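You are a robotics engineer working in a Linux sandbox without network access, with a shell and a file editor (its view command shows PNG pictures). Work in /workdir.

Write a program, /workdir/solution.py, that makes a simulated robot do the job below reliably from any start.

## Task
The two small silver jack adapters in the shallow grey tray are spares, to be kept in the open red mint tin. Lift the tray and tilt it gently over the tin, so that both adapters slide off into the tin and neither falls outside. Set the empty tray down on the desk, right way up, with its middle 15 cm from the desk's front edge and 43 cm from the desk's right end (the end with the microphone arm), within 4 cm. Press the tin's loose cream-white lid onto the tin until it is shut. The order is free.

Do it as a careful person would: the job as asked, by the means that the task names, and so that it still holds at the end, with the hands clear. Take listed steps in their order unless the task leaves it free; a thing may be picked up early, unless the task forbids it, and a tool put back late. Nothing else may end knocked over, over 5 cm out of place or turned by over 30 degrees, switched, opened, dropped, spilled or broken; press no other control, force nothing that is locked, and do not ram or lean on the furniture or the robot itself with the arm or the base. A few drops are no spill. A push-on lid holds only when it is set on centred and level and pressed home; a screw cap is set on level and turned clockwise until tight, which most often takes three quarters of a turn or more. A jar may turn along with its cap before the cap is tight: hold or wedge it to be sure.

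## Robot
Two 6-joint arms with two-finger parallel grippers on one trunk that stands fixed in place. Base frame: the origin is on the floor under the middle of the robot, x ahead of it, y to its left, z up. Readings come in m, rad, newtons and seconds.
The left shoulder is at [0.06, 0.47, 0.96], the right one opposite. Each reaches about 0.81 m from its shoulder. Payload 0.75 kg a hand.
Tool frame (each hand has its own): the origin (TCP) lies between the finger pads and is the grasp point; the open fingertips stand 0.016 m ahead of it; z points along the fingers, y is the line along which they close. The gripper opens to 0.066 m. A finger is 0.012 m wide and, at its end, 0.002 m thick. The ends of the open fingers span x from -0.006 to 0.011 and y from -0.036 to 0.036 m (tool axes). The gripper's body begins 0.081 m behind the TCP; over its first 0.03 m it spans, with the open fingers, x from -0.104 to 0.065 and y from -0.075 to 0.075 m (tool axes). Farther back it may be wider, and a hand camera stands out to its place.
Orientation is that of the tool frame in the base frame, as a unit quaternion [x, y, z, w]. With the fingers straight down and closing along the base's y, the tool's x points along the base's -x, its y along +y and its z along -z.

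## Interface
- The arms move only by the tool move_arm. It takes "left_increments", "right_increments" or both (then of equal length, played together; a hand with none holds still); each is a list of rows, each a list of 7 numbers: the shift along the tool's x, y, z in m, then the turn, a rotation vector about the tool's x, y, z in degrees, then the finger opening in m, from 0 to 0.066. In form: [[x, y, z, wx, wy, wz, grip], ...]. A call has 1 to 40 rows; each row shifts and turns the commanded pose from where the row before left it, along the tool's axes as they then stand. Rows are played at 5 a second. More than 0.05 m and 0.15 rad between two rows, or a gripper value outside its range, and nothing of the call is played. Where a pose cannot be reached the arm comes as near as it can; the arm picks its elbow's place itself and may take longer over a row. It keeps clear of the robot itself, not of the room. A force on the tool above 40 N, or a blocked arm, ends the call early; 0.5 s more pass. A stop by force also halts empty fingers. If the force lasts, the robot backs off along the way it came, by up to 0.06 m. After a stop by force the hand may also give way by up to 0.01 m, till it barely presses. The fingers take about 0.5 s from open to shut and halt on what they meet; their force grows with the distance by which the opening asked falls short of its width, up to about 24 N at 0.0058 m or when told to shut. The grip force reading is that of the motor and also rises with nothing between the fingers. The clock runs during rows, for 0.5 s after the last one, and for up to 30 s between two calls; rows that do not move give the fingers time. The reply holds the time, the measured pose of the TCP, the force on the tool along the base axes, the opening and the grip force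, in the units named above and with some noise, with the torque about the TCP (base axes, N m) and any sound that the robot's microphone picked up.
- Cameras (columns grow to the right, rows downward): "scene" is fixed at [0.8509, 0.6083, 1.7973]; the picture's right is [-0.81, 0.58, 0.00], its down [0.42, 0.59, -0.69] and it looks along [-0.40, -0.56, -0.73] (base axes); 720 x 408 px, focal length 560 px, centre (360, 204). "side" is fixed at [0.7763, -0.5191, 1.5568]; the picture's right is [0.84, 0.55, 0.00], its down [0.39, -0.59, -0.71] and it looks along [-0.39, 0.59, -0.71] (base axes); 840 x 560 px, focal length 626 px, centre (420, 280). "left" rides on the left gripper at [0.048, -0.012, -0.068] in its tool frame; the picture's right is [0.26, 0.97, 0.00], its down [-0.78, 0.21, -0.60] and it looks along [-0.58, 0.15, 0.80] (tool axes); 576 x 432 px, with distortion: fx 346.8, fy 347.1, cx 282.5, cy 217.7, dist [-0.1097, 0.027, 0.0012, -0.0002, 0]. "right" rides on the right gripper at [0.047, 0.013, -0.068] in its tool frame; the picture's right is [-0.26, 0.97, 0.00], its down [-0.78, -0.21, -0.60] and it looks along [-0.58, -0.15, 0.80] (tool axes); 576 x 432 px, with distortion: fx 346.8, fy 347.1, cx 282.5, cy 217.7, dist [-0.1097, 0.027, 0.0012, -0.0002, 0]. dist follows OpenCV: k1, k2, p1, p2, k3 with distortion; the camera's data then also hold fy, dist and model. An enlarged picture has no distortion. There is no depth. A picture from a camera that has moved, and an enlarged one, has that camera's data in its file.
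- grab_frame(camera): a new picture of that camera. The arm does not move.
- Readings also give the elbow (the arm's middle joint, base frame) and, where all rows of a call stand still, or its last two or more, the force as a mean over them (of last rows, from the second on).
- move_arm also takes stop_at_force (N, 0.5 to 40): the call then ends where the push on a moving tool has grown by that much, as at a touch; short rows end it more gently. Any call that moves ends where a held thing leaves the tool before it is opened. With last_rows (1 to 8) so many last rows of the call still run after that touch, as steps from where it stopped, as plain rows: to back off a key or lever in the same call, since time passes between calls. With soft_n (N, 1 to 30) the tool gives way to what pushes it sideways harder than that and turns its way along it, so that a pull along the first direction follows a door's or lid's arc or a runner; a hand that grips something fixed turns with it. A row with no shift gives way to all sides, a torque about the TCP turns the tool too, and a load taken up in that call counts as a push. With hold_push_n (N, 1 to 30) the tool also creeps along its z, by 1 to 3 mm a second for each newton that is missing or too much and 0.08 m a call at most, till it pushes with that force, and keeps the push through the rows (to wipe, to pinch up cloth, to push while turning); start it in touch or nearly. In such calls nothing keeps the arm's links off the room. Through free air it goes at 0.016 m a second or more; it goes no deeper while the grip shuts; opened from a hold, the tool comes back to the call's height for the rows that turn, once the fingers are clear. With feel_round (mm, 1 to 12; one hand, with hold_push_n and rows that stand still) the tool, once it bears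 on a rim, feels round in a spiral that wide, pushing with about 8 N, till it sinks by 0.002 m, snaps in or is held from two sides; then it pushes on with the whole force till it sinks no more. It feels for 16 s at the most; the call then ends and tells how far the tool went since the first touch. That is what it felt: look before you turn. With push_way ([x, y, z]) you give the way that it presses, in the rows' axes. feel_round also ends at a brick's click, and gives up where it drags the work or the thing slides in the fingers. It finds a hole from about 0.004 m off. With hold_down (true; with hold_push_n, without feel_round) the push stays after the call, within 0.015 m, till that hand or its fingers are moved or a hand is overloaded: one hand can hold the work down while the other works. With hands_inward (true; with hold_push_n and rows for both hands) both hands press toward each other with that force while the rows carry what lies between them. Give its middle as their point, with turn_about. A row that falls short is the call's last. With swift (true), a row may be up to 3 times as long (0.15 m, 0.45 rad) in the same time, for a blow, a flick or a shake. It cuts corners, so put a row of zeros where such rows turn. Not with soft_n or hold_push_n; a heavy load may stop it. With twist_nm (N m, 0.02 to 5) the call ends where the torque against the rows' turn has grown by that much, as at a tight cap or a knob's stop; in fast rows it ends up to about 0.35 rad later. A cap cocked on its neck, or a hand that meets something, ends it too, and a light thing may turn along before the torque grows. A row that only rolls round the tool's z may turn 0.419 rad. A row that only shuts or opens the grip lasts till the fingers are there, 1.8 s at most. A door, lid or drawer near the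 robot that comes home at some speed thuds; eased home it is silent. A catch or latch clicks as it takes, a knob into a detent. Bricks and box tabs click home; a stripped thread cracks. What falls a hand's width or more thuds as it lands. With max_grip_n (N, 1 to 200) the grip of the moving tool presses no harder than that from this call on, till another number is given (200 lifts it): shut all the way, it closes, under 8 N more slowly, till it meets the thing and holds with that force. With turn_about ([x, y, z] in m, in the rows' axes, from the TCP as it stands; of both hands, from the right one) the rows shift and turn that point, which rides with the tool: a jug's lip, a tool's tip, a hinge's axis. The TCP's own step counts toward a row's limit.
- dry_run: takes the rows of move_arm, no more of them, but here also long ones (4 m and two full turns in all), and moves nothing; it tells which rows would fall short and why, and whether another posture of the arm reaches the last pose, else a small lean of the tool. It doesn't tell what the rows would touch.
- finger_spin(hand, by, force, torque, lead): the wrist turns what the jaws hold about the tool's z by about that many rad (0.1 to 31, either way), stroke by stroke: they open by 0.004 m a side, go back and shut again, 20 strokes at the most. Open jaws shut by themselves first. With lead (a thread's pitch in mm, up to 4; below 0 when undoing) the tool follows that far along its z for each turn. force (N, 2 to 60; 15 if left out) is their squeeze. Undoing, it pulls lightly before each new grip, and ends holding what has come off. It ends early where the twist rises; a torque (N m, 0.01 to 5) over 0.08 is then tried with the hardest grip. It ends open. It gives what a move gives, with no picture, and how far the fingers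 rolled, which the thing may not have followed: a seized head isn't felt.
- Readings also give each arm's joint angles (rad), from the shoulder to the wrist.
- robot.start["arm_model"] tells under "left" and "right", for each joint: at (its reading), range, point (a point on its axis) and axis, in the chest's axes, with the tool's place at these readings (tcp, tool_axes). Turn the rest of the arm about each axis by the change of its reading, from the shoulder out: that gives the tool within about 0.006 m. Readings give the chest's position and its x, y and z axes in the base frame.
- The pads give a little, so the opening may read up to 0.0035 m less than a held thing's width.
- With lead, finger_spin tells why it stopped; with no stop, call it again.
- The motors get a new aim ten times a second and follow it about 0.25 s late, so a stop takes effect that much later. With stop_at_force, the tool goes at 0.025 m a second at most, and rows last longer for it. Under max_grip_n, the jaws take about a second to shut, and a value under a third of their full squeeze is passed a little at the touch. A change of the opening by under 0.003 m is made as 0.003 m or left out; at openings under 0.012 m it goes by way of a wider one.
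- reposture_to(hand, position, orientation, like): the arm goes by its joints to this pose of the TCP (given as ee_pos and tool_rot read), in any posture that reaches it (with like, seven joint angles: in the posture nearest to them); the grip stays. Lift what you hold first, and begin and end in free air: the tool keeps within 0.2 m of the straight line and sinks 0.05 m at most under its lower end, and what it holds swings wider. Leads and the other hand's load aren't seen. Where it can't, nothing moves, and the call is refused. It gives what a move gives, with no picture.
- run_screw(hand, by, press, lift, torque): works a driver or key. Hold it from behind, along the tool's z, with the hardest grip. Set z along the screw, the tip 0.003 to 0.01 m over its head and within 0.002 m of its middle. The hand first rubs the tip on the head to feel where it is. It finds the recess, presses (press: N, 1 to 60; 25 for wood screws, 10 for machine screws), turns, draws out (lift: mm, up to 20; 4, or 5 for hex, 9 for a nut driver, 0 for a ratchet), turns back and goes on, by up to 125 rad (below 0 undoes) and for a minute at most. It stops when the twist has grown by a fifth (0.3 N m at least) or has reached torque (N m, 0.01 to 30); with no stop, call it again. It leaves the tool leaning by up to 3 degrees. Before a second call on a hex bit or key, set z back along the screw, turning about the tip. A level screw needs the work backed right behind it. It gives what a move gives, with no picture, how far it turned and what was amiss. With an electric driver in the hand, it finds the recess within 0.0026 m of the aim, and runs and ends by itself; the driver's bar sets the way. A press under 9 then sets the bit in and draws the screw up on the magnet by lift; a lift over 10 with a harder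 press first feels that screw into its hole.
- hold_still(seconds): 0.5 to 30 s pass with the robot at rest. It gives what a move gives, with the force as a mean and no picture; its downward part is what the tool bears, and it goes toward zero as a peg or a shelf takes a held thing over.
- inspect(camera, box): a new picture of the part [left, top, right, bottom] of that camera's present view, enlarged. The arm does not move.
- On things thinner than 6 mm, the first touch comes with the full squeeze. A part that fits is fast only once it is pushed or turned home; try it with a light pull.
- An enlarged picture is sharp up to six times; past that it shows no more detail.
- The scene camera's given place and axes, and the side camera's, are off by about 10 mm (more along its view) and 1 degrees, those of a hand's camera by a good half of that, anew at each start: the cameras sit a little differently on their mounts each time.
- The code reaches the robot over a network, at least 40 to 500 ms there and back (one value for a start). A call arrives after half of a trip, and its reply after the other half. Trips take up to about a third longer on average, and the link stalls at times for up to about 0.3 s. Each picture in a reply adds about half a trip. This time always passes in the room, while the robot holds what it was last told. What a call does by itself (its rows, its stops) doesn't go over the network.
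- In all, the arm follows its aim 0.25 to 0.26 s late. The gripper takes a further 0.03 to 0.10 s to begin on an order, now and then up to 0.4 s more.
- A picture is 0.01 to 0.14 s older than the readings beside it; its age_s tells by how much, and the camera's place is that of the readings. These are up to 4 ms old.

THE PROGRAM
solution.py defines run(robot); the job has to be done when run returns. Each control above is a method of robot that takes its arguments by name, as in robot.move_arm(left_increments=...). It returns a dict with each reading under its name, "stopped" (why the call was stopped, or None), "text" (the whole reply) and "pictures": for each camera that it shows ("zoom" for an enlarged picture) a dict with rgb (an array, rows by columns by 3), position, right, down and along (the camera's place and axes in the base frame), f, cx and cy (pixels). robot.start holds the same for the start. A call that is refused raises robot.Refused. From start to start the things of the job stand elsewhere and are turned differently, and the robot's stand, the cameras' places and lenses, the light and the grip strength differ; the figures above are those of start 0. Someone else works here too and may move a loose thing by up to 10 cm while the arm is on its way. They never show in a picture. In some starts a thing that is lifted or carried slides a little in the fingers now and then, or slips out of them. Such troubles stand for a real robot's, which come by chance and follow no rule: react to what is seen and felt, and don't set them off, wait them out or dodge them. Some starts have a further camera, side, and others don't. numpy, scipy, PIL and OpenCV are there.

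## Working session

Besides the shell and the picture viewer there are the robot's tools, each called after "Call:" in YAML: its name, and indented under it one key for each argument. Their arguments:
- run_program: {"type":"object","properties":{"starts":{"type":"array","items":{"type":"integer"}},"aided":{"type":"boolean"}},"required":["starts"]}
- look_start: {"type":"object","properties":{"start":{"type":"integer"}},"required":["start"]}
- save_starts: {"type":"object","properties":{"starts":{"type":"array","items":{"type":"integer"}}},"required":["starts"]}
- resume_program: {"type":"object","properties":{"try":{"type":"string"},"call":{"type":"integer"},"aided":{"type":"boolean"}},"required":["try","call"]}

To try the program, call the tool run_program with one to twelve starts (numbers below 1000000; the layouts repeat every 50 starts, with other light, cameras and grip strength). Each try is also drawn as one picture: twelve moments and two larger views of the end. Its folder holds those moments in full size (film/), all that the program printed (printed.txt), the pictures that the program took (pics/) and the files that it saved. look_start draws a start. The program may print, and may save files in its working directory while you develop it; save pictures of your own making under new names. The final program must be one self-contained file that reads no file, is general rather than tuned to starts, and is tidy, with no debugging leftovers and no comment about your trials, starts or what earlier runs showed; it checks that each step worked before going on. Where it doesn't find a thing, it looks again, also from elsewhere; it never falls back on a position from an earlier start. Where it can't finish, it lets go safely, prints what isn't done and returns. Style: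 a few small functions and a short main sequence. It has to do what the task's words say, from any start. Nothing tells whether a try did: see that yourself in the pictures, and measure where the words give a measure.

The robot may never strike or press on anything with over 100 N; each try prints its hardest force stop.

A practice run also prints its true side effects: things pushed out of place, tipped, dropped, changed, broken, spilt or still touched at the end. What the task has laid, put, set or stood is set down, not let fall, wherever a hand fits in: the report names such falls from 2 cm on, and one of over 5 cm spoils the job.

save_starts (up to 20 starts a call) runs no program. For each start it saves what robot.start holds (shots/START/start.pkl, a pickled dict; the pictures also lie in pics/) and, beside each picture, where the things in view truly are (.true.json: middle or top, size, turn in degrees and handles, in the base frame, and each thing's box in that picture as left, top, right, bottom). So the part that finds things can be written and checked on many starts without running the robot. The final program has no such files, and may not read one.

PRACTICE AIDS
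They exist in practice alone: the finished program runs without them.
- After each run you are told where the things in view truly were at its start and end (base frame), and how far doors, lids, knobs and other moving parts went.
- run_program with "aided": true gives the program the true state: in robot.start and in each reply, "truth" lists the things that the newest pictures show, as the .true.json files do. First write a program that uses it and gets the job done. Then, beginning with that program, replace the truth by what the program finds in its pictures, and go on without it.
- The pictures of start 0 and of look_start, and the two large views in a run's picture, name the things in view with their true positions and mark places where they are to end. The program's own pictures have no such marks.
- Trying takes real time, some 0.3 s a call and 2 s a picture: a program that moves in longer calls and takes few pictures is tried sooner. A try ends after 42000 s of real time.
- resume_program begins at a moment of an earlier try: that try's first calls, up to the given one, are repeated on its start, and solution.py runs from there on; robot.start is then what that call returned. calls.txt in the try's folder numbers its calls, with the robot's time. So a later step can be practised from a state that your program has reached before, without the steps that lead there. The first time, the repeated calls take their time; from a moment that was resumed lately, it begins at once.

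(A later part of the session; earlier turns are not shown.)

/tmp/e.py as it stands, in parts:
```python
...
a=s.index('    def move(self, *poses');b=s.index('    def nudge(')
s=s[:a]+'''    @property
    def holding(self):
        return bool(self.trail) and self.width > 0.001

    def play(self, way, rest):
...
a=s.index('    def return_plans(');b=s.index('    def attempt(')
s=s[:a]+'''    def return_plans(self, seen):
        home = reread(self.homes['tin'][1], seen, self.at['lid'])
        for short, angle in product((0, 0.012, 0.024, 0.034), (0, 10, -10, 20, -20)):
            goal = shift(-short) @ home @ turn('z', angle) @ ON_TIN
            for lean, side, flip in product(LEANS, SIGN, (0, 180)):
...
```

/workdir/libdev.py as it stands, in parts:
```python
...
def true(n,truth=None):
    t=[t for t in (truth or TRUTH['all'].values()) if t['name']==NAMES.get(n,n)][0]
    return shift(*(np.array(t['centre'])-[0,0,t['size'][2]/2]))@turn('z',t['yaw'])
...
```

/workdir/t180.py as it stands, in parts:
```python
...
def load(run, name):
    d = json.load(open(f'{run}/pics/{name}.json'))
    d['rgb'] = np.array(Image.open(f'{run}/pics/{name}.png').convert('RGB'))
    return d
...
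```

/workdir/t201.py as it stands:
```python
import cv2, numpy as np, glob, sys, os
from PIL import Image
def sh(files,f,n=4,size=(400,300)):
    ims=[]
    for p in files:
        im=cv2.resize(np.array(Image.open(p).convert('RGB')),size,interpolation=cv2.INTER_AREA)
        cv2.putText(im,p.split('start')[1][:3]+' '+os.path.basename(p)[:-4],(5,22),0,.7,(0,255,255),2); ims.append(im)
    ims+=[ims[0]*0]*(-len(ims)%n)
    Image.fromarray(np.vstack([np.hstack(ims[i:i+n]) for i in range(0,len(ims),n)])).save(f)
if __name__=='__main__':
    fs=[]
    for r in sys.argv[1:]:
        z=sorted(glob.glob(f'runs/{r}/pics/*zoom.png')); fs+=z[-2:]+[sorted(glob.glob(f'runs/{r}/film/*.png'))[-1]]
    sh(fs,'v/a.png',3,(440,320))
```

View /workdir/runs/095_start399/film.png

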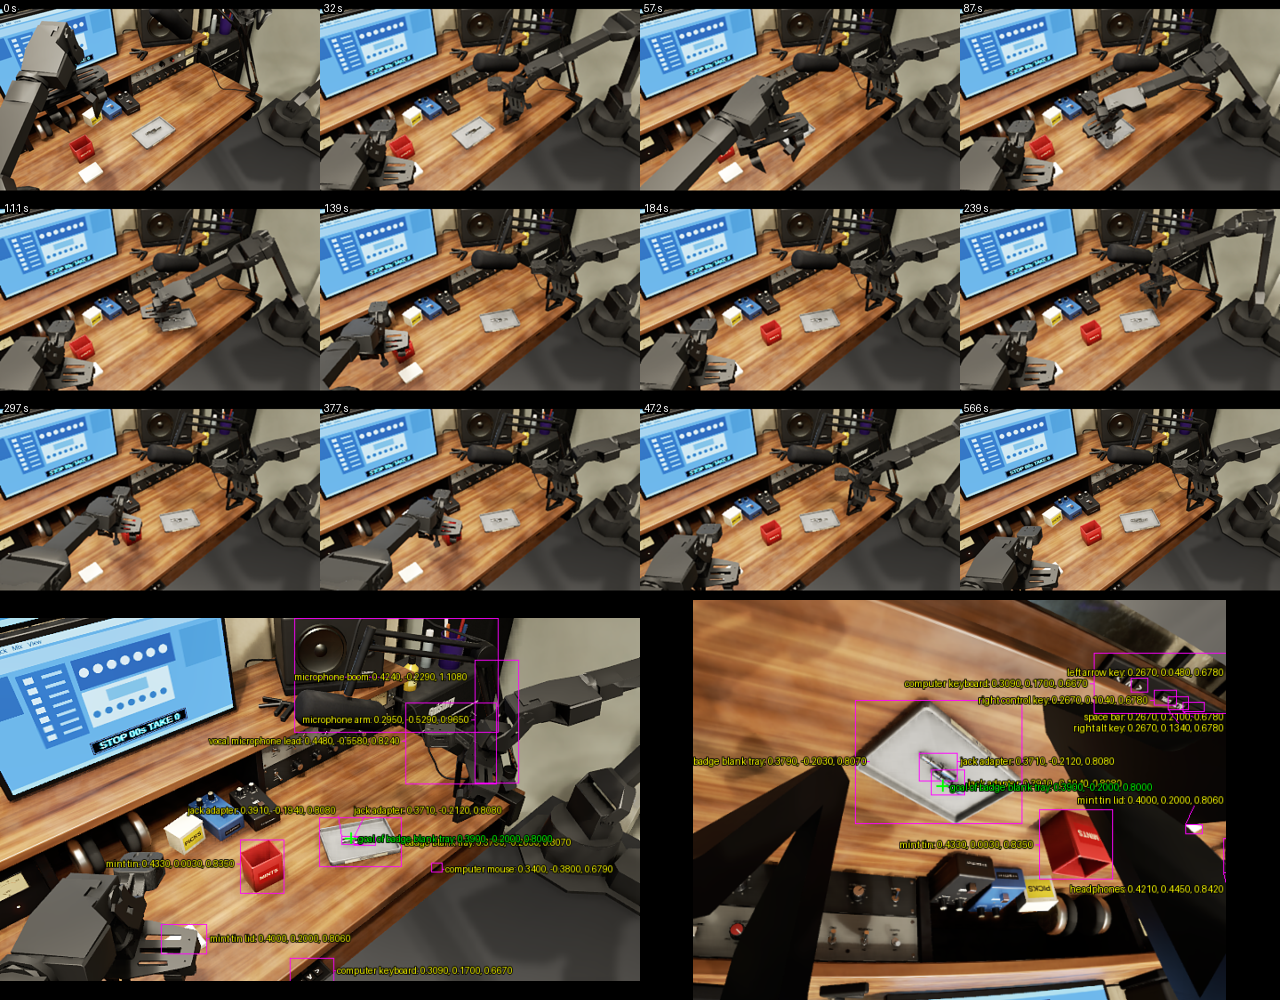

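```bash
cd /workdir; ls runs/095_start399/pics | grep png | sed 's/.png//; s/_zoom/z/; s/_left/L/; s/_right/R/' | tr '\n' ' '; echo; sed -n 478,550p solution.py; sed -n 790,1019p solution.py
```

```text
000L 000R 000_scene 000_side 002R 005L 007R 008z 014R 015z 016R 019R 020z 021z 027R 028z 029R 033L 034z 035z 038L 039z 042L 043z 048R 049z 050z 053R 054z 057z 090R 091z 092z 098L 099z 101z 105z 128L 129z 133R 134z 136R 137z 143R 144z 145z 150L 151z 155R 156z 158R 159z 165R 166z 167z 172L 173z 177R 178z 180R 181z 187R 188z 189z 194L 195z 198R 199z 201R 202z 208R 209z 210z 215L 216z 219R 220z 222R 223z 229R 230z 231z 236L 237z 240R 241z 243R 244z 250R 251z 252z 256L 257z 261R 262z 264R 265z 271R 272z 273z 277L 278z 281R 282z 285R 286z 291R 292z 293z 298L 299z 302R 303z 305R 306z 312R 313z 314z 318L 319z 322R 323z 325R 326z 
def end_to_end(picture, tray):
    """Twice the x between adapters that lie end to end at a tilted tray's lip, or else None."""
    x = dark_marks(picture, tray, np.arange(0.02, 0.056, 0.001), 0.2)
    return [x.mean()] * 2 if len(x) > 80 and np.ptp(np.percentile(x, (5, 95))) > 0.082 else None


def holds_two(picture, tin):
    """Whether there are more narrow dark marks on the tin's floor than one adapter can cover."""
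    xs, ys = np.linspace(-0.029, 0.029, 59), np.linspace(-0.021, 0.021, 43)
    image = overhead(picture, lambda r, g, b: -np.log(b + 25), tin @ shift(z=0.005), xs, ys)
    disc = cv2.getStructuringElement(cv2.MORPH_ELLIPSE, (11, 11))
    marks = cv2.morphologyEx(np.pad(np.nan_to_num(image), 11), cv2.MORPH_TOPHAT, disc) > 0.4
    bars = (np.int32(cv2.boxPoints(((30.5, 30.5), (12, 52), angle))) for angle in range(0, 180, 5))
    return all(marks.sum() - cv2.filter2D(1.0 * marks, -1, cover).max() > 60
               for cover in (cv2.fillConvexPoly(np.zeros((61, 61)), bar, 1) for bar in bars))


def red_unchanged(before, after):
    """The share of a picture's red pixels that are about as bright in a later one."""
    change = np.log((after.rgb[..., 0] + 10) / (before.rgb[..., 0] + 10))
    return np.mean(np.abs(change[before.colour(redness) > 0.3]) < 0.3)


# ---------------------------------------------------------------- moving an arm

OPEN = 0.066
LIFT = shift(z=0.025)  # things are carried low, so that a slip does no harm
SIGN = {'left': -1, 'right': 1}
STRAIGHT = 49  # the elbow's angle below which the arm is hard to steer
# How far at least each joint's command leads it while its angle falls, and while it rises.
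FRICTION = np.array([[-0.05, -1.7, -0.3, 0, -0.1, 0], [0.1, 0.5, 0.3, 0, 0.1, 0]])


def shoulder(side):
    return np.array([0.06, -0.47 * SIGN[side], 0.96])


def tool_pose(side, q):
    """The tool pose of six joint angles."""
    return (shift(*shoulder(side)) @ turn('z', q[0]) @ turn('y', q[1]) @ shift(0.0596, 0, 0.3)
            @ turn('y', q[2]) @ shift(z=0.3) @ turn('z', q[3]) @ turn('y', q[4])
            @ turn('z', q[5]) @ shift(z=0.2))


def joint_angles(side, T):
    """The joint angles of a tool pose, with the elbow up and the wrist bent down."""
    wrist = apply(T, (0, 0, -0.2)) - shoulder(side)
    upper, offset = np.hypot(0.0596, 0.3), np.arctan2(0.0596, 0.3)
    bend = np.arccos(np.clip((wrist @ wrist - upper ** 2 - 0.09) / (0.6 * upper), -1, 1))
    lift = (np.arctan2(norm(wrist[:2]), wrist[2]) - offset
            - np.arctan2(0.3 * np.sin(bend), upper + 0.3 * np.cos(bend)))
    arm = np.degrees([np.arctan2(wrist[1], wrist[0]), lift, bend + offset])
    M = (turn('z', arm[0]) @ turn('y', arm[1] + arm[2])).T @ T
    return np.r_[arm, np.degrees([np.arctan2(M[1, 2], M[0, 2]), np.arccos(np.clip(M[2, 2], -1, 1)),
                                  np.arctan2(M[2, 1], -M[2, 0])])]


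def forearm(side, T):
    """Points along the forearm and the wrist at a tool pose."""
    q = joint_angles(side, T)
    elbow = apply(turn('z', q[0]) @ turn('y', q[1]), (0.0596, 0, 0.3)) + shoulder(side)
    wrist, palm = apply(T, [(0, 0, -0.2), (0, 0, -0.1)])
    return np.r_[np.linspace(elbow, wrist, 12), np.linspace(wrist, palm, 4)]


def stretch(side, *poses):
    """A cost for a straight elbow on a way through the poses; inf if they are out of range."""
    way = [poses[0]] + [T for A, B in zip(poses, poses[1:]) for T in between(A, B, 0.04)]
    q = np.array([joint_angles(side, T) for T in way])
    inside = (q > [-160, -95, 37, -160, 14, -160]) & (q < [160, 66, 170, 160, 120, 160])
    if inside.all() and np.all(np.abs(np.diff(q, axis=0)) < 60):
        return max(62 - q[:, 2].min(), 0) + 3 * max(STRAIGHT - q[:, 2].min(), 0)
    return np.inf

def sight(arm, shape, guess, least, span=0.02, **options):
    """A thing's pose from an enlarged picture of the place where it should be."""
    T, seen = fit(arm.look(shape, guess, span + 0.01), shape, guess, span, **options)
    if seen < least:
        raise Trouble(f'the {shape.name} is not seen where it should be')
    return T


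def find(arm, shape, near, radius, least=0.55):
    """A thing's pose, if it stands upright within a radius of near and in the camera's view."""
    picture = arm.look()
    if shape is ADAPTER:
        return spot_adapter(picture, near, radius)
    turns = range(0, 180, 10) if shape is TIN else (-5, 0, 5)
    for guess in (*spots(picture, shape, near, radius), near):
        wary = shape is LID and apart(guess, near) > 0.035  # other things are white too
        with suppress(Trouble):
            T = sight(arm, shape, guess, 0.72 if wary else least, 0.025, turns=turns, shown=1)
            standing = tilt(T) < 15 and abs((T - near)[2, 3]) < 0.05
            if standing and (not wary or reddish_below(arm.look(LID, T, 0.035), T)):
                return facing(T, near)
    raise Trouble(f'the {shape.name} is not seen standing near its place')


def close_in(arm, shape, T, grasp):
    """Lower the open fingers round a tall thing, after a last look. Returns the pose it saw."""
    above = shift(z=0.03) @ grasp
    arm.settle(T @ above, height=0.006)
    arm.move(rest=2)
    with suppress(Trouble):
        T = sight(arm, shape, T, 0.5, 0.006, sway=0.02)
    arm.low = True
    arm.settle(T @ above, height=0.006)
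    arm.settle(T @ grasp)
    if (arm.pose - T @ grasp)[2, 3] > 0.01:
        raise Trouble(f'a finger has landed on the {shape.name}')
    return T


class Handler:
    """Finds, grasps and carries things with the two arms."""

    def __init__(self, robot):
        self.ear = Ear()
        self.arms = {side: Arm(robot, side, self.ear) for side in SIGN}
        self.at = {}  # where each thing was last seen
        self.homes = {}  # which arm first saw each thing from close by, and where
        self.front = frame()  # on the desk's front edge, once that has been measured

    def note(self, shape, T, like):
        """Keep a seen pose, set level at the height of another."""
        self.at[shape.name] = shift(z=(like - T)[2, 3]) @ level(T)

    def park(self, arm):
        """Take an empty hand up and back, beside the desk's things."""
        if not np.allclose(arm.command, PARK[arm.side]):
            arm.opening = OPEN
            if arm.command[2, 3] < 0.92:
                arm.move(arm.viewpoint(shift(*arm.command[:2, 3], DESK + 0.02)), rest=0)
            arm.move(PARK[arm.side])

    def use(self, side):
        """An arm, once the other one is out of its way."""
        self.park(self.arms['left' if side == 'right' else 'right'])
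        return self.arms[side]

    def search(self, arm, shape, radius, *places):
        """Look for a thing round some places, from above the robot and from several sides."""
        arm.opening, sign = OPEN, SIGN[arm.side]
        for (aside, pan), near in product(SEARCH_VIEWS, places):
            eye = 0.12, sign * (min(sign * near[1, 3], -0.07) + aside), 1.15
            arm.move(arm.aimed(eye, near[:3, 3] + (0, sign * pan, 0)), rest=2)
            with suppress(Trouble):
                T = find(arm, shape, near, radius)
                if T[0, 3] > self.front[0, 3] - 0.015:  # else it is something below the desk
                    return self.note(shape, T, near)
        raise Trouble(f'the {shape.name} is not found')

    def examine(self, arm, shape):
        """A thing's pose as an arm sees it from close by; it is searched for if it is gone."""
        arm.opening = OPEN
        for _ in range(3):
            near = self.at[shape.name]
            arm.move(arm.viewpoint(near @ shift(z=shape.height / 2)), rest=2)
            try:
                T = find(arm, shape, near, 0.14)
            except Trouble:
                on_tin = [ON_TIN @ self.at['tin']] if shape is LID else []
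                self.search(arm, shape, 0.25, shift(z=DESK - near[2, 3]) @ near, *on_tin)
                continue
            self.note(shape, T, near)
            if apart(T, near) < 0.05:
                self.homes.setdefault(shape.name, (arm.side, self.at[shape.name]))
                return T
        raise Trouble(f'the {shape.name} is not seen from close by')

    def strain(self, side, *poses):
        """Like stretch, and inf too if the arm would meet the desk, its shelf or its gear."""
        x, y, z = np.vstack([apply(inv(self.front) @ T, HAND_BODY) for T in poses]).T
        floor = np.select([x > 0.378, y > 0.43, x > 0.28], [0.18, 0.095, 0.06], 0.03)
        limb = np.vstack([forearm(side, T) for T in poses])
        gap = cdist(limb, apply(self.front, MICROPHONE)).min()
        if np.any(z < floor) or gap < 0.085:
            return np.inf
        return stretch(side, *poses) + 1000 * (max(x.max() - 0.355, 0) + max(0.1 - gap, 0))

    def grazes_tin(self, T):
        """Whether the hand's body comes close to the tin at a tool pose."""
        x, y, z = apply(inv(self.at['tin']) @ T, HAND_BODY).T
        return np.any((np.hypot(x, y) < 0.055) & (z < TIN.height + 0.02))

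    def choose(self, shape, plans):
        """The easiest of the plans, or None if none can be carried out."""
        T, best, least = self.at[shape.name], None, np.inf
        for plan in sorted(plans, key=lambda plan: plan.cost):
            if plan.cost < least:
                poses = [P @ plan.grasp for P in (T, LIFT @ T, *plan.way)]
                view = self.arms[plan.side].viewpoint(T)
                cost = (plan.cost + 200 * self.grazes_tin(poses[0])
                        + 2 * self.strain(plan.side, view, hover(poses[0]), *poses))
                if cost < least:
                    best, least = plan, cost
        return best

    def confirm(self, shape, plans):
        """An arm's easiest plan once it has seen the thing from close by, and the pose it saw."""
        first = self.choose(shape, plans()) or next(iter(plans()))
        for side in dict.fromkeys(plan.side for plan in (first, *plans())):
            T = self.examine(self.use(side), shape)
            plan = self.choose(shape, (plan for plan in plans() if plan.side == side))
            if plan:
                return plan, T
        raise Trouble(f'the {shape.name} is out of reach')

    def take(self, shape, plans):
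        """Grasp a thing by the easiest plan. Returns that and the pose it was seen in."""
        plan, T = self.confirm(shape, plans)
        arm = self.arms[plan.side]
        arm.opening = min(plan.width + 0.028, OPEN)
        if shape is ADAPTER:
            arm.move(hover(T @ plan.grasp) @ shift(0.03), rest=2)
            with suppress(Trouble):
                T = find(arm, shape, T, 0.03)
        else:
            arm.move(hover(T @ plan.grasp), rest=2)
            T = sight(arm, shape, T, 0.35, 0.015, sway=0.02)
        if (self.at[shape.name] @ plan.grasp)[2, 3] < DESK + 0.04:
            arm.touch_down(shift(z=DESK - T[2, 3]) @ T @ plan.grasp)
            T = shift(z=(arm.pose - T @ plan.grasp)[2, 3]) @ T
        else:
            T = close_in(arm, shape, T, plan.grasp)
        arm.grip(plan.width)
        return plan, T

    def carry(self, shape, plans, height=0.025):
        """Move a thing low over the desk. If it slips out, it is looked for below the hand."""
        plan, T = self.take(shape, plans)
        arm, start, goal = self.arms[plan.side], self.at[shape.name], plan.way[-1]
        T = shift(*(goal - T)[:2, 3]) @ T @ turn('z', heading(goal) - heading(start))
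        end = shift(z=height) @ T @ plan.grasp
        try:
            arm.lift(height)
            slack = between(arm.pose, end, 0.015)[0]  # or the tool rises till the shoulder follows
            arm.follow(slack, end)
            arm.put(T @ plan.grasp)
        except Trouble:
            if not arm.holding:
                self.note(shape, arm.pose @ inv(plan.grasp), start)
            raise
        self.at[shape.name] = goal


# ---------------------------------------------------------------- the job

TRAY_GOAL = shift(0.15, 0.43)  # from the desk's front right corner
TRAY_TURN = turn('z', 65)  # how the tray is turned at its goal
WORK = turn('z', 85)  # how the tin is turned while it is filled and shut
POUR_GRASP = pinch(-(TRAY.length - TRAY_WALL) / 2, 0, TRAY_FLOOR + 0.012, -90, -25)
# Views of the desk: its front edge's angle above the camera's axis, and the way from its end.
DESK_VIEWS = ((26, 0.24), (27, 0.22), (23, 0.21), (29, 0.25),
              (20, 0.22), (31, 0.23), (24, 0.27), (28, 0.19))
DESK_ROLL = turn('z', 22)  # of the camera, to bring the tray above the fingers in its picture
TILTS = (65, 70, 78, 86, 93, 100, 107, 114, 120)  # the tray's rim holds the adapters back till late
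AT_LIP = 78  # the tilt at which they have come to rest against it
LEANS = (10, 20, 30, 40, 50)
WALLS = (0, 90, 180, 270)
# A grasp near the middle keeps a thing from swinging. One near its end reaches farther, and lets
# the camera see past it.
MIDDLE, END = 0.007, 0.02


def cross_grasp(back, z, flip, lean, skew=0):
    """A grasp across the tin or its lid, some way back from its middle."""
    return turn('z', flip) @ pinch(-back, 0, z, skew, lean)


def wall_grasp(shape, thickness, z, wall, flip, lean):
    """A pinch of the wall at the heading wall; on the tin past its middle, to clear the next."""
    across = shape.width if wall % 180 else shape.length
    past = 0.008 * np.sign(flip) if shape is TIN else 0
    return turn('z', wall) @ pinch((across - thickness) / 2, past, z, flip, lean)


def tipped(angle):
    """The tray tilted toward its lip (the wall at +y), with that at y = 0 and its foot at z = 0."""
    tray = turn('x', -angle)
    low = apply(tray, TRAY.hulls[0])[:, 2].min()
    lip = apply(tray, (0, TRAY.width / 2 - TRAY_WALL, TRAY.height))
    return shift(0, -lip[1], -low) @ tray


def pouring(angle, along=None):
    """The tray's pose in the tin's frame, with the adapter that is due to leave over the opening.

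    The one farther from the lip comes to lie on the other and leaves first.
    """
    first, second = along or (0, 0)
    x = first + (second - first) * np.interp(angle, (100, 114), (0.2, 0.8))
    gap = np.interp(angle, (65, 86), (0.032, 0.015))
    return shift(-x, -0.011, TIN.height + gap) @ tipped(angle)


def pour_way(tray, tin, angle):
    """The tray's way from the desk to above the tin; it stays level and low till it is near."""
    lip = tray @ inv(tipped(0))
    near = shift(-0.02, (tin - lip)[1, 3] - 0.15) @ lip
    return [LIFT @ tray, *(LIFT @ near @ tipped(a) for a in (0, angle / 2, angle)),
            shift(z=0.1) @ near @ tipped(angle), tin @ pouring(angle)]
```

```bash
cd /workdir; head -32 runs/095_start399/calls.txt | tr '\n' ';'; python3 - <<'E'
from t201 import *
P=lambda s,l:[f'runs/095_start{s}/pics/{p}.png' for p in l.split()]
sh(P(399,'000_scene 000_side 000_right 000_left 002_right 005_left 007_right 014_right 016_right 019_right 027_right 029_right'),'v/a.png',4,(400,290))
E
cat src/dev.py src/log.py; ls shots | tr '\n' ' '
```

```text
1 3.8 s move_arm;2 4.3 s grab_frame;3 6.8 s move_arm;4 7.3 s grab_frame;5 10.1 s move_arm;6 10.5 s grab_frame;7 11.3 s inspect;8 16.6 s move_arm;9 19.5 s move_arm;10 23.1 s move_arm;11 23.4 s grab_frame;12 24.2 s inspect;13 27.5 s grab_frame;14 32.2 s move_arm;15 32.6 s grab_frame;16 33.3 s inspect;17 36.7 s inspect;18 38.8 s move_arm;19 40.5 s move_arm;20 44.0 s move_arm;21 44.5 s grab_frame;22 45.3 s inspect;23 48.6 s grab_frame;24 52.0 s move_arm;25 55.0 s move_arm;26 55.4 s grab_frame;27 56.4 s inspect;28 57.2 s inspect;29 59.5 s move_arm;30 59.9 s grab_frame;31 60.7 s inspect;32 65.1 s move_arm;

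# ---- dev
import pickle
np.set_printoptions(precision=4,suppress=True,linewidth=200)
LOG=[];TRUTH={}
def show(T): return 'mm %s deg %s'%((T[:3,3]*1000).round(1),Rotation.from_matrix(T[:3,:3]).as_euler('xyz',degrees=True).round(1))
NAMES={'tin':'mint tin','lid':'mint tin lid','tray':'badge blank tray'}
def true(n,truth=None):
    t=[t for t in (truth or TRUTH['all'].values()) if t['name']==NAMES.get(n,n)][0]
    return shift(*(np.array(t['centre'])-[0,0,t['size'][2]/2]))@turn('z',t['yaw'])
class Spy:
    def __init__(s,robot):
        s.robot=robot;s.start=robot.start;s.Refused=robot.Refused;TRUTH['all']={};s.note(robot.start);s.n=0
    def note(s,r):
        for t in r.get('truth') or []: TRUTH['all'][t['name']]=t
        if r.get('truth'): TRUTH['last']=r['truth']
        for k,p in (r.get('pictures') or {}).items(): TRUTH['pic']=p
        TRUTH['time']=r.get('time_s')
        for line in r.get('text','').split('\n'):
            if 'say' in globals() and any(w in line.lower() for w in ('click','thud','sound','heard','slip')): say('SOUND',line[:200])
    def __getattr__(s,k):
        f=getattr(s.robot,k)
        def g(**a):
            r=f(**a);s.note(r);s.n+=1;TRUTH['call']=s.n;return r
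        return g
def keep(tag,picture,**k): LOG.append(dict(tag=tag,pic=TRUTH['pic'],pose=picture.pose,truth=dict(TRUTH['all']),last=TRUTH.get('last'),**k))
def dump():
    for e in LOG: e['pic']=dict(e['pic'],rgb=None,jpg=cv2.imencode('.jpg',e['pic']['rgb'],[cv2.IMWRITE_JPEG_QUALITY,97,cv2.IMWRITE_JPEG_SAMPLING_FACTOR,cv2.IMWRITE_JPEG_SAMPLING_FACTOR_444])[1])
    pickle.dump(LOG,open('log.pkl','wb'))
def tr(robot,names=('mint tin','mint tin lid'),cam='scene'):
    t=robot.grab_frame(camera=cam)['truth']
    print('TRUTH',[(x['name'][-4:],x['centre'],x['yaw'],x['tilt']) for x in t if x['name'] in names]);return t

import sys,traceback,time
_fit,_marks,_run,_corner,_refine=fit,adapters_along,run,desk_corner,refine
OUT=open('trace.txt','w')
def say(*a): print(TRUTH.get('call'),*a,file=OUT,flush=True)
def mm(v): return ','.join('%.0f'%(x*1000) for x in v)
def show(T): return mm(T[:3,3])+'/'+','.join('%.0f'%a for a in Rotation.from_matrix(T[:3,:3]).as_euler('xyz',degrees=True))
def fit(picture,shape,guess,span=0.02,turns=(0,),axis='z',sway=0.08,hidden=None,shown=0.2):
    T,q=_fit(picture,shape,guess,span,turns,axis,sway,hidden,shown)
    f=sys._getframe(3);tag=f.f_code.co_name if f.f_code.co_name!='find' else f.f_back.f_code.co_name
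    name='tilted' if shape is TILTED_TRAY else shape.name
    keep(tag,picture,T=T,shape=name,seen=q,guess=guess,span=span,turns=turns,sway=sway,hidden=hidden,call=TRUTH['call'])
    try: t=true(shape.name);e='E %s/%.0f'%(mm(apply(T,(0,0,shape.height/2))-apply(t,(0,0,shape.height/2))),heading(inv(facing(t,T))@T))
    except Exception: e=''
    say('#%d'%(len(LOG)-1),tag,name,'%.2f'%q,show(T),'G',mm((T-guess)[:3,3]),e)
    return T,q
_fingers=fit_fingers
def fit_fingers(picture,tool,opening):
    T,q=_fingers(picture,tool,opening)
    keep('cal',picture,seen=q,tool=T);say('#%d'%(len(LOG)-1),'cal %.2f'%q,mm((inv(picture.pose)@tool-inv(picture.pose)@T)[:3,3]))
    return T,q
def probe(eye,angle):
    t=eye.robot.grab_frame(camera='left').get('truth')
    if not t: return
    g=lambda n:[x for x in t if x['name']==n]
    if not(g('mint tin') and g('badge blank tray')): return
    tin=facing(true('tin',t),WORK);tr_=g('badge blank tray')[0];th=tr_['tilt'];c=apply(inv(tin),tr_['centre']);R=turn('x',-th)
    lip=c+apply(R,(0,.0475,.007));low=c[2]+min(apply(R,(0,.05,.007))[2],apply(R,(0,.05,-.007))[2])-.07
    say('POUR',angle,th,'tin',mm(tin[:2,3]),'lip',mm(lip[:2]),'gap',mm([low]),'ad',[mm(apply(inv(tin),x['centre'])) for x in g('jack adapter')])
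_bar=spot_adapter
def spot_adapter(picture,near,radius):
    try: T=_bar(picture,near,radius)
    except Trouble: keep('bar',picture);say('#%d'%(len(LOG)-1),'bar none');raise
    keep('bar',picture,T=T,shape='adapter');say('#%d'%(len(LOG)-1),'bar',show(T));return T
def adapters_along(picture,tray):
    m=_marks(picture,tray);keep('marks',picture,T=tray,shape='tray',seen=m[0] if m else 0);say('#%d'%(len(LOG)-1),'marks',m and mm(m));return m
_below=reddish_below
def reddish_below(picture,lid):
    r=_below(picture,lid);keep('below',picture,T=lid,shape='lid',seen=r);say('#%d'%(len(LOG)-1),'below',r);return r
_red=red_unchanged
def red_unchanged(a,b):
    r=_red(a,b);say('red_unchanged %.2f'%r);return r
_rings=holds_two
def holds_two(picture,tin):
    n=_rings(picture,tin);keep('above',picture,T=tin,shape='tin',seen=n);say('#%d'%(len(LOG)-1),'rings',n);return n
_sight=sight
def sight(arm,shape,guess,least,span=0.02,**o):
    if shape is TILTED_TRAY: probe(arm,sys._getframe(1).f_locals['angle'])
    return _sight(arm,shape,guess,least,span,**o)
def desk_corner(picture,tray):
    keep('desk',picture,T=tray,shape='tray');return _corner(picture,tray)
def wrap(cls,name,after=None):
    f=getattr(cls,name)
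    def g(s,*a,**k):
        try: r=f(s,*a,**k)
        except Trouble as t: say(name,'TROUBLE',t);raise
        if after: after(s,r,*a,**k)
        return r
    g.__name__=name;setattr(cls,name,g)
def state():
    return [(n,mm(true(n)[:3,3]),round(heading(true(n)))) for n in('tin','lid') if NAMES[n] in TRUTH['all']]
wrap(Arm,'touch_down',lambda s,r,goal,*a:say('touch',s.side,mm((s.pose-goal)[:3,3]),round(s.reading[s.side+'_contact_force'][2])))
wrap(Arm,'grip',lambda s,r,w:say('grip',s.side,s.width))
wrap(Arm,'press',lambda s,r:say('press',s.reading['stopped']))
MOV=open('moves.txt','w')
def mv(s,r,*a,**k):
    f=sys._getframe(3);n=f.f_code.co_name+'<'+f.f_back.f_code.co_name+'<'+f.f_back.f_back.f_code.co_name
    print(TRUTH['call'],s.side[0],n,'pose',','.join('%.1f'%(x*1000) for x in s.pose[:3,3]),'cmd-pose',mm((s.command-s.pose)[:3,3]),'F',np.round(s.reading[s.side+'_contact_force']).astype(int).tolist(),'q',np.degrees(s.reading[s.side+'_joint angles']).round().astype(int).tolist(),'lag',s.lag.round(1).tolist(),'w',s.width,file=MOV,flush=True)
wrap(Arm,'move',mv)
wrap(Arm,'anchor',lambda s,r:say('ANCHOR',s.side,mm(s.pose[:3,3]),mm((s.command-s.pose)[:3,3]),sys._getframe(6).f_code.co_name))
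_move=Arm.move
def move(s,*poses,**k):
    if s.side=='right' and poses and 'studio desk' in TRUTH['all']:
        P=[s.command,*poses];way=[T for A,B in zip(P,P[1:]) for T in between(A,B,.02)]
        g=cdist(np.vstack([forearm('right',T) for T in way]),MICROPHONE+np.r_[TRUTH['all']['studio desk']['top']]-(.18,.172,0)).min()
        if g<.088: say('MIC',round(g*1000),sys._getframe(1).f_code.co_name)
    return _move(s,*poses,**k)
Arm.move=move
wrap(Job,'take',lambda s,r,shape,p:say('took',shape.name,r[0].side,'lean %.0f'%(180-tilt(r[0].grasp)),'to',show(r[0].way[-1]) if r[0].way else ''))
def deskrel(): return mm(true('tray')[:2,3]-np.array(TRUTH['all']['studio desk']['top'][:2])+[.18,.72]) if 'studio desk' in TRUTH['all'] else ''
wrap(Job,'view_desk',lambda s,r,*a:say('DESK',a[1:],'tray rel',show(inv(r[1])@r[0]),'true',deskrel()))
wrap(Job,'examine_tray',lambda s,r:say('TRAY miss',s.goal is not None and show(inv(s.goal)@s.at['tray']),'true',deskrel()))
wrap(Job,'attempt',lambda s,r,step,*a:say('==== STEP',step.__name__,r,state()))
def lidprobe(s,r,*a):
    t=s.arms['left'].robot.grab_frame(camera='left').get('truth')
    if t:
        try: say('LIDON',show(inv(facing(true('tin',t),WORK))@facing(true('lid',t),WORK)))
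        except Exception: pass
wrap(Job,'set_lid',lidprobe)
wrap(Arm,'play',lambda s,r,*a: r and say('STOP',s.side,'elbow %.0f'%s.joints[2],r[:80]))
def run(robot):
    try: _run(Spy(robot))
    finally: dump()
_e2e=end_to_end
def end_to_end(picture,tray):
    r=_e2e(picture,tray);x=dark_marks(picture,tray,np.arange(0.02,0.056,0.001),0.2)
    keep('e2e',picture,T=tray,shape='tray',seen=0);say('#%d'%(len(LOG)-1),'E2E',r and mm(r),len(x) and mm([np.ptp(np.percentile(x,(5,95)))]));return r
0 1 10 11 12 13 14 15 16 17 18 19 2 20 21 22 23 24 25 26 27 28 29 3 30 31 32 33 35 36 37 38 39 4 5 6 7 8 9 
```

View /workdir/v/a.png

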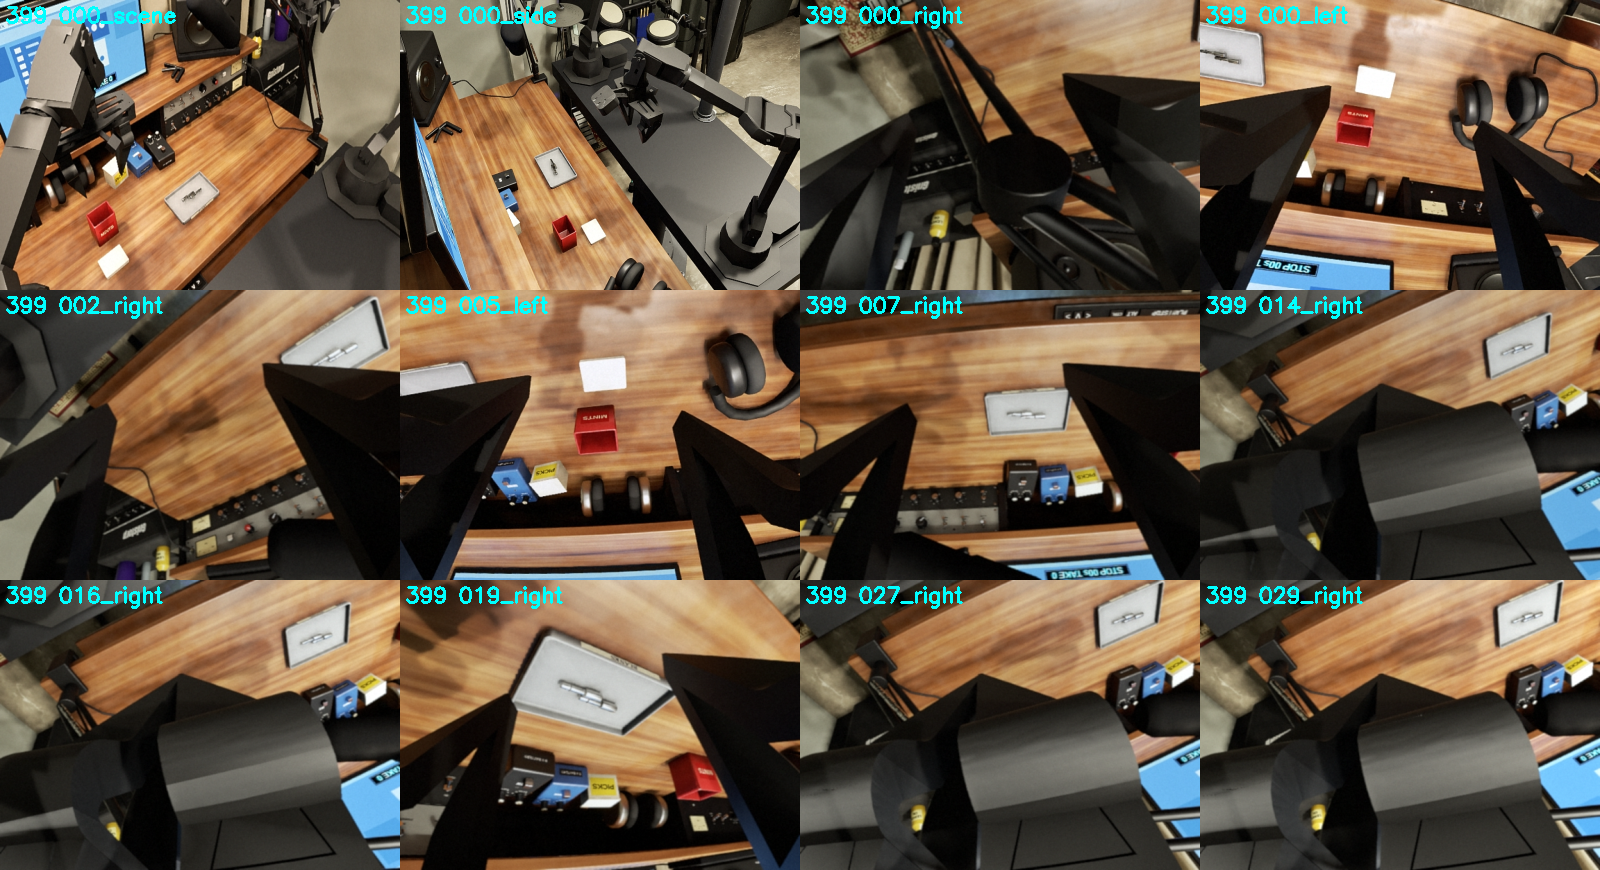

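Call:
save_starts:
  starts: [399,370]

```text
shots/399: start.pkl, pics/000_scene.true.json, pics/000_right.true.json, pics/000_left.true.json, pics/000_side.true.json
shots/370: start.pkl, pics/000_scene.true.json, pics/000_right.true.json, pics/000_left.true.json, pics/000_side.true.json
```

```bash
cd /workdir; python3 - <<'E'
import pickle,glob,json,numpy as np
np.set_printoptions(precision=3,suppress=True,linewidth=200)
for s in (399,370,0):
    r=pickle.load(open(f'shots/{s}/start.pkl','rb'))
    print(s,[ (k,r[k]) for k in r if any(w in k for w in('ee_pos','tool_rot','joint','elbow'))])
for f in glob.glob('shots/399/pics/*.true.json'):
    for t in json.load(open(f)) if isinstance(json.load(open(f)),list) else json.load(open(f)).get('things',[]):
        if 'microphone' in t['name']: print(f[-20:],t)
# the hand cameras' places at the start of every run so far
seen={}
for d in glob.glob('runs/*_start*'):
    try:
        a=json.load(open(d+'/pics/000_right.json')); b=json.load(open(d+'/pics/000_left.json'))
    except Exception: continue
    seen[int(d.split('start')[1])]=(a['position'],b['position'],d)
A=np.array([v[0] for v in seen.values()]);B=np.array([v[1] for v in seen.values()])
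mA,mB=np.median(A,0),np.median(B,0); print(len(seen),mA,mB,np.percentile(A,[5,95],0),np.percentile(B,[5,95],0))
for s,(a,b,d) in sorted(seen.items()):
    if np.linalg.norm(a-mA)>.09 or np.linalg.norm(b-mB)>.09: print(s,s%50,np.array(a),np.array(b),d)
print(sorted(s for s in seen if s%50==49))
E
```

```text
399 [('left_ee_pos', [0.2815, 0.2158, 1.1603]), ('left_tool_rot', [0.001, 1.0, 0.004, -0.002]), ('left_joint angles', [0.855, -0.012, 0.0, 1.244, 0.0, 1.918, 0.853]), ('left_elbow', [0.0969, 0.4281, 1.2611]), ('right_ee_pos', [0.3006, -0.47, 1.1585]), ('right_tool_rot', [-0.002, 1.0, -0.001, -0.003]), ('right_joint angles', [0.002, -0.337, 0.0, 1.583, -0.002, 1.901, -0.005]), ('right_elbow', [0.017, -0.4699, 1.2629])]
370 [('left_ee_pos', [0.2576, 0.1343, 1.1264]), ('left_tool_rot', [0.001, 1.0, 0.005, -0.003]), ('left_joint angles', [1.04, 0.145, 0.0, 1.164, 0.0, 1.845, 1.038]), ('left_elbow', [0.1121, 0.3818, 1.248]), ('right_ee_pos', [0.2799, -0.0763, 1.1251]), ('right_tool_rot', [0.003, 1.0, -0.006, -0.004]), ('right_joint angles', [1.061, 0.422, 0.0, 0.754, 0.002, 1.981, 1.066]), ('right_elbow', [0.146, -0.315, 1.2089])]
0 [('left_ee_pos', [0.2733, 0.0992, 1.1266]), ('left_tool_rot', [0.0, 1.0, 0.005, -0.002]), ('left_joint angles', [1.049, 0.302, 0.0, 0.937, -0.002, 1.913, 1.049]), ('left_elbow', [0.1329, 0.3431, 1.229]), ('right_ee_pos', [0.2648, -0.1174, 1.1265]), ('right_tool_rot', [-0.001, 1.0, -0.004, -0.003]), ('right_joint angles', [1.044, 0.216, 0.0, 1.063, 0.002, 1.873, 1.04]), ('right_elbow', [0.122, -0.364, 1.24])]
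s/000_side.true.json {'name': 'microphone arm', 'centre': [0.295, -0.529, 0.965], 'handles': [[0.304, -0.516, 1.005]], 'moves': 'turns', 'axis': [0.0, 0.0, 1.0], 'pivot': [0.27, -0.565, 0.86], 'now': -20.0, 'shut_open': [-20.0, 80.0], 'box': [248, 40, 292, 143]}
s/000_side.true.json {'name': 'microphone boom', 'centre': [0.422, -0.236, 1.223], 'handles': [[0.37, -0.379, 1.233]], 'moves': 'turns', 'axis': [0.94, -0.34, 0.0], 'pivot': [0.338, -0.467, 1.15], 'now': 45.0, 'shut_open': [-5.0, 45.0], 'box': [211, 0, 266, 108]}
s/000_side.true.json {'name': 'vocal microphone lead', 'centre': [0.448, -0.558, 0.824], 'corners': [[0.59, -0.574, 0.903], [0.286, -0.565, 0.826], [0.286, -0.565, 0.826], [0.59, -0.574, 0.903]], 'top_z': 0.904, 'box': [123, 147, 279, 189]}
s/000_side.true.json {'name': 'vocal microphone lead plug', 'centre': [0.631, -0.575, 0.903], 'size': [0.013, 0.013, 0.078], 'yaw': -90.0, 'tilt': 90, 'foot_top_z': [0.896, 0.909], 'box': [108, 156, 123, 165]}
/000_scene.true.json {'name': 'microphone arm', 'centre': [0.295, -0.529, 0.965], 'handles': [[0.304, -0.516, 1.005]], 'moves': 'turns', 'axis': [0.0, 0.0, 1.0], 'pivot': [0.27, -0.565, 0.86], 'now': -20.0, 'shut_open': [-20.0, 80.0], 'box': [534, 52, 583, 187]}
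/000_scene.true.json {'name': 'microphone boom', 'centre': [0.422, -0.236, 1.223], 'handles': [[0.37, -0.379, 1.233]], 'moves': 'turns', 'axis': [0.94, -0.34, 0.0], 'pivot': [0.338, -0.467, 1.15], 'now': 45.0, 'shut_open': [-5.0, 45.0], 'box': [335, 0, 555, 69]}
/000_scene.true.json {'name': 'vocal microphone lead', 'centre': [0.448, -0.558, 0.824], 'corners': [[0.59, -0.574, 0.903], [0.286, -0.565, 0.826], [0.286, -0.565, 0.826], [0.59, -0.574, 0.903]], 'top_z': 0.904, 'box': [456, 95, 562, 186]}
/000_scene.true.json {'name': 'vocal microphone lead plug', 'centre': [0.631, -0.575, 0.903], 'size': [0.013, 0.013, 0.078], 'yaw': -90.0, 'tilt': 90, 'foot_top_z': [0.896, 0.909], 'box': [439, 85, 457, 97]}
/000_right.true.json {'name': 'microphone arm', 'centre': [0.295, -0.529, 0.965], 'handles': [[0.304, -0.516, 1.005]], 'moves': 'turns', 'axis': [0.0, 0.0, 1.0], 'pivot': [0.27, -0.565, 0.86], 'now': -20.0, 'shut_open': [-20.0, 80.0], 'box': [159, 9, 338, 344]}
/000_right.true.json {'name': 'microphone boom', 'centre': [0.422, -0.236, 1.223], 'handles': [[0.37, -0.379, 1.233]], 'moves': 'turns', 'axis': [0.94, -0.34, 0.0], 'pivot': [0.338, -0.467, 1.15], 'now': 45.0, 'shut_open': [-5.0, 45.0], 'box': [253, 199, 542, 454]}
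/000_right.true.json {'name': 'vocal microphone lead', 'centre': [0.448, -0.558, 0.824], 'corners': [[0.59, -0.574, 0.903], [0.286, -0.565, 0.826], [0.286, -0.565, 0.826], [0.59, -0.574, 0.903]], 'top_z': 0.904, 'box': [214, 69, 281, 190]}
/000_right.true.json {'name': 'vocal microphone lead plug', 'centre': [0.631, -0.575, 0.903], 'size': [0.013, 0.013, 0.078], 'yaw': -90.0, 'tilt': 90, 'foot_top_z': [0.896, 0.909]}
s/000_left.true.json {'name': 'microphone arm', 'centre': [0.295, -0.529, 0.965], 'handles': [[0.304, -0.516, 1.005]], 'moves': 'turns', 'axis': [0.0, 0.0, 1.0], 'pivot': [0.27, -0.565, 0.86], 'now': -20.0, 'shut_open': [-20.0, 80.0]}
s/000_left.true.json {'name': 'microphone boom', 'centre': [0.422, -0.236, 1.223], 'handles': [[0.37, -0.379, 1.233]], 'moves': 'turns', 'axis': [0.94, -0.34, 0.0], 'pivot': [0.338, -0.467, 1.15], 'now': 45.0, 'shut_open': [-5.0, 45.0]}
s/000_left.true.json {'name': 'vocal microphone lead', 'centre': [0.448, -0.558, 0.824], 'corners': [[0.59, -0.574, 0.903], [0.286, -0.565, 0.826], [0.286, -0.565, 0.826], [0.59, -0.574, 0.903]], 'top_z': 0.904}
s/000_left.true.json {'name': 'vocal microphone lead plug', 'centre': [0.631, -0.575, 0.903], 'size': [0.013, 0.013, 0.078], 'yaw': -90.0, 'tilt': 90, 'foot_top_z': [0.896, 0.909]}
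244 [ 0.223 -0.111  1.195] [0.226 0.091 1.194] [[ 0.211 -0.185  1.194]
 [ 0.265 -0.069  1.224]] [[0.212 0.053 1.193]
 [0.262 0.168 1.216]]
40 40 [ 0.266 -0.265  1.196] [0.35  0.457 1.192] runs/065_start40
46 46 [ 0.222 -0.095  1.194] [0.248 0.184 1.215] runs/065_start46
83 33 [ 0.23  -0.075  1.194] [0.25  0.181 1.195] runs/057_start83
90 40 [ 0.261 -0.27   1.196] [0.35  0.456 1.192] runs/084_start90
190 40 [ 0.253 -0.174  1.195] [0.35  0.456 1.192] runs/067_start190
240 40 [ 0.266 -0.265  1.238] [0.237 0.048 1.193] runs/067_start240
290 40 [ 0.233 -0.204  1.196] [0.24  0.034 1.193] runs/068_start290
340 40 [ 0.242 -0.192  1.223] [0.253 0.457 1.226] runs/083_start340
349 49 [ 0.234 -0.062  1.195] [0.238 0.198 1.195] runs/085_start349
390 40 [ 0.274 -0.257  1.196] [0.35  0.457 1.192] runs/092_start390
399 49 [ 0.253 -0.458  1.227] [0.234 0.202 1.228] runs/095_start399
[49, 349, 399]
```

Call:
save_starts:
  starts: [449,499,549,599,649,699,749,799,849,899,949,999,420,470,520,570,620,670,720,770]

```text
shots/449: start.pkl, pics/000_scene.true.json, pics/000_right.true.json, pics/000_left.true.json, pics/000_side.true.json
shots/499: start.pkl, pics/000_scene.true.json, pics/000_right.true.json, pics/000_left.true.json, pics/000_side.true.json
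shots/549: start.pkl, pics/000_scene.true.json, pics/000_right.true.json, pics/000_left.true.json, pics/000_side.true.json
shots/599: start.pkl, pics/000_scene.true.json, pics/000_right.true.json, pics/000_left.true.json, pics/000_side.true.json
shots/649: start.pkl, pics/000_scene.true.json, pics/000_right.true.json, pics/000_left.true.json, pics/000_side.true.json
shots/699: start.pkl, pics/000_scene.true.json, pics/000_right.true.json, pics/000_left.true.json, pics/000_side.true.json
shots/749: start.pkl, pics/000_scene.true.json, pics/000_right.true.json, pics/000_left.true.json, pics/000_side.true.json
shots/799: start.pkl, pics/000_scene.true.json, pics/000_right.true.json, pics/000_left.true.json, pics/000_side.true.json
shots/849: start.pkl, pics/000_scene.true.json, pics/000_right.true.json, pics/000_left.true.json, pics/000_side.true.json
shots/899: start.pkl, pics/000_scene.true.json, pics/000_right.true.json, pics/000_left.true.json, pics/000_side.true.json
shots/949: start.pkl, pics/000_scene.true.json, pics/000_right.true.json, pics/000_left.true.json, pics/000_side.true.json
shots/999: start.pkl, pics/000_scene.true.json, pics/000_right.true.json, pics/000_left.true.json, pics/000_side.true.json
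shots/420: start.pkl, pics/000_scene.true.json, pics/000_right.true.json, pics/000_left.true.json, pics/000_side.true.json
shots/470: start.pkl, pics/000_scene.true.json, pics/000_right.true.json, pics/000_left.true.json, pics/000_side.true.json
shots/520: start.pkl, pics/000_scene.true.json, pics/000_right.true.json, pics/000_left.true.json, pics/000_side.true.json
shots/570: start.pkl, pics/000_scene.true.json, pics/000_right.true.json, pics/000_left.true.json, pics/000_side.true.json
shots/620: start.pkl, pics/000_scene.true.json, pics/000_right.true.json, pics/000_left.true.json, pics/000_side.true.json
shots/670: start.pkl, pics/000_scene.true.json, pics/000_right.true.json, pics/000_left.true.json, pics/000_side.true.json
shots/720: start.pkl, pics/000_scene.true.json, pics/000_right.true.json, pics/000_left.true.json, pics/000_side.true.json
shots/770: start.pkl, pics/000_scene.true.json, pics/000_right.true.json, pics/000_left.true.json, pics/000_side.true.json
```

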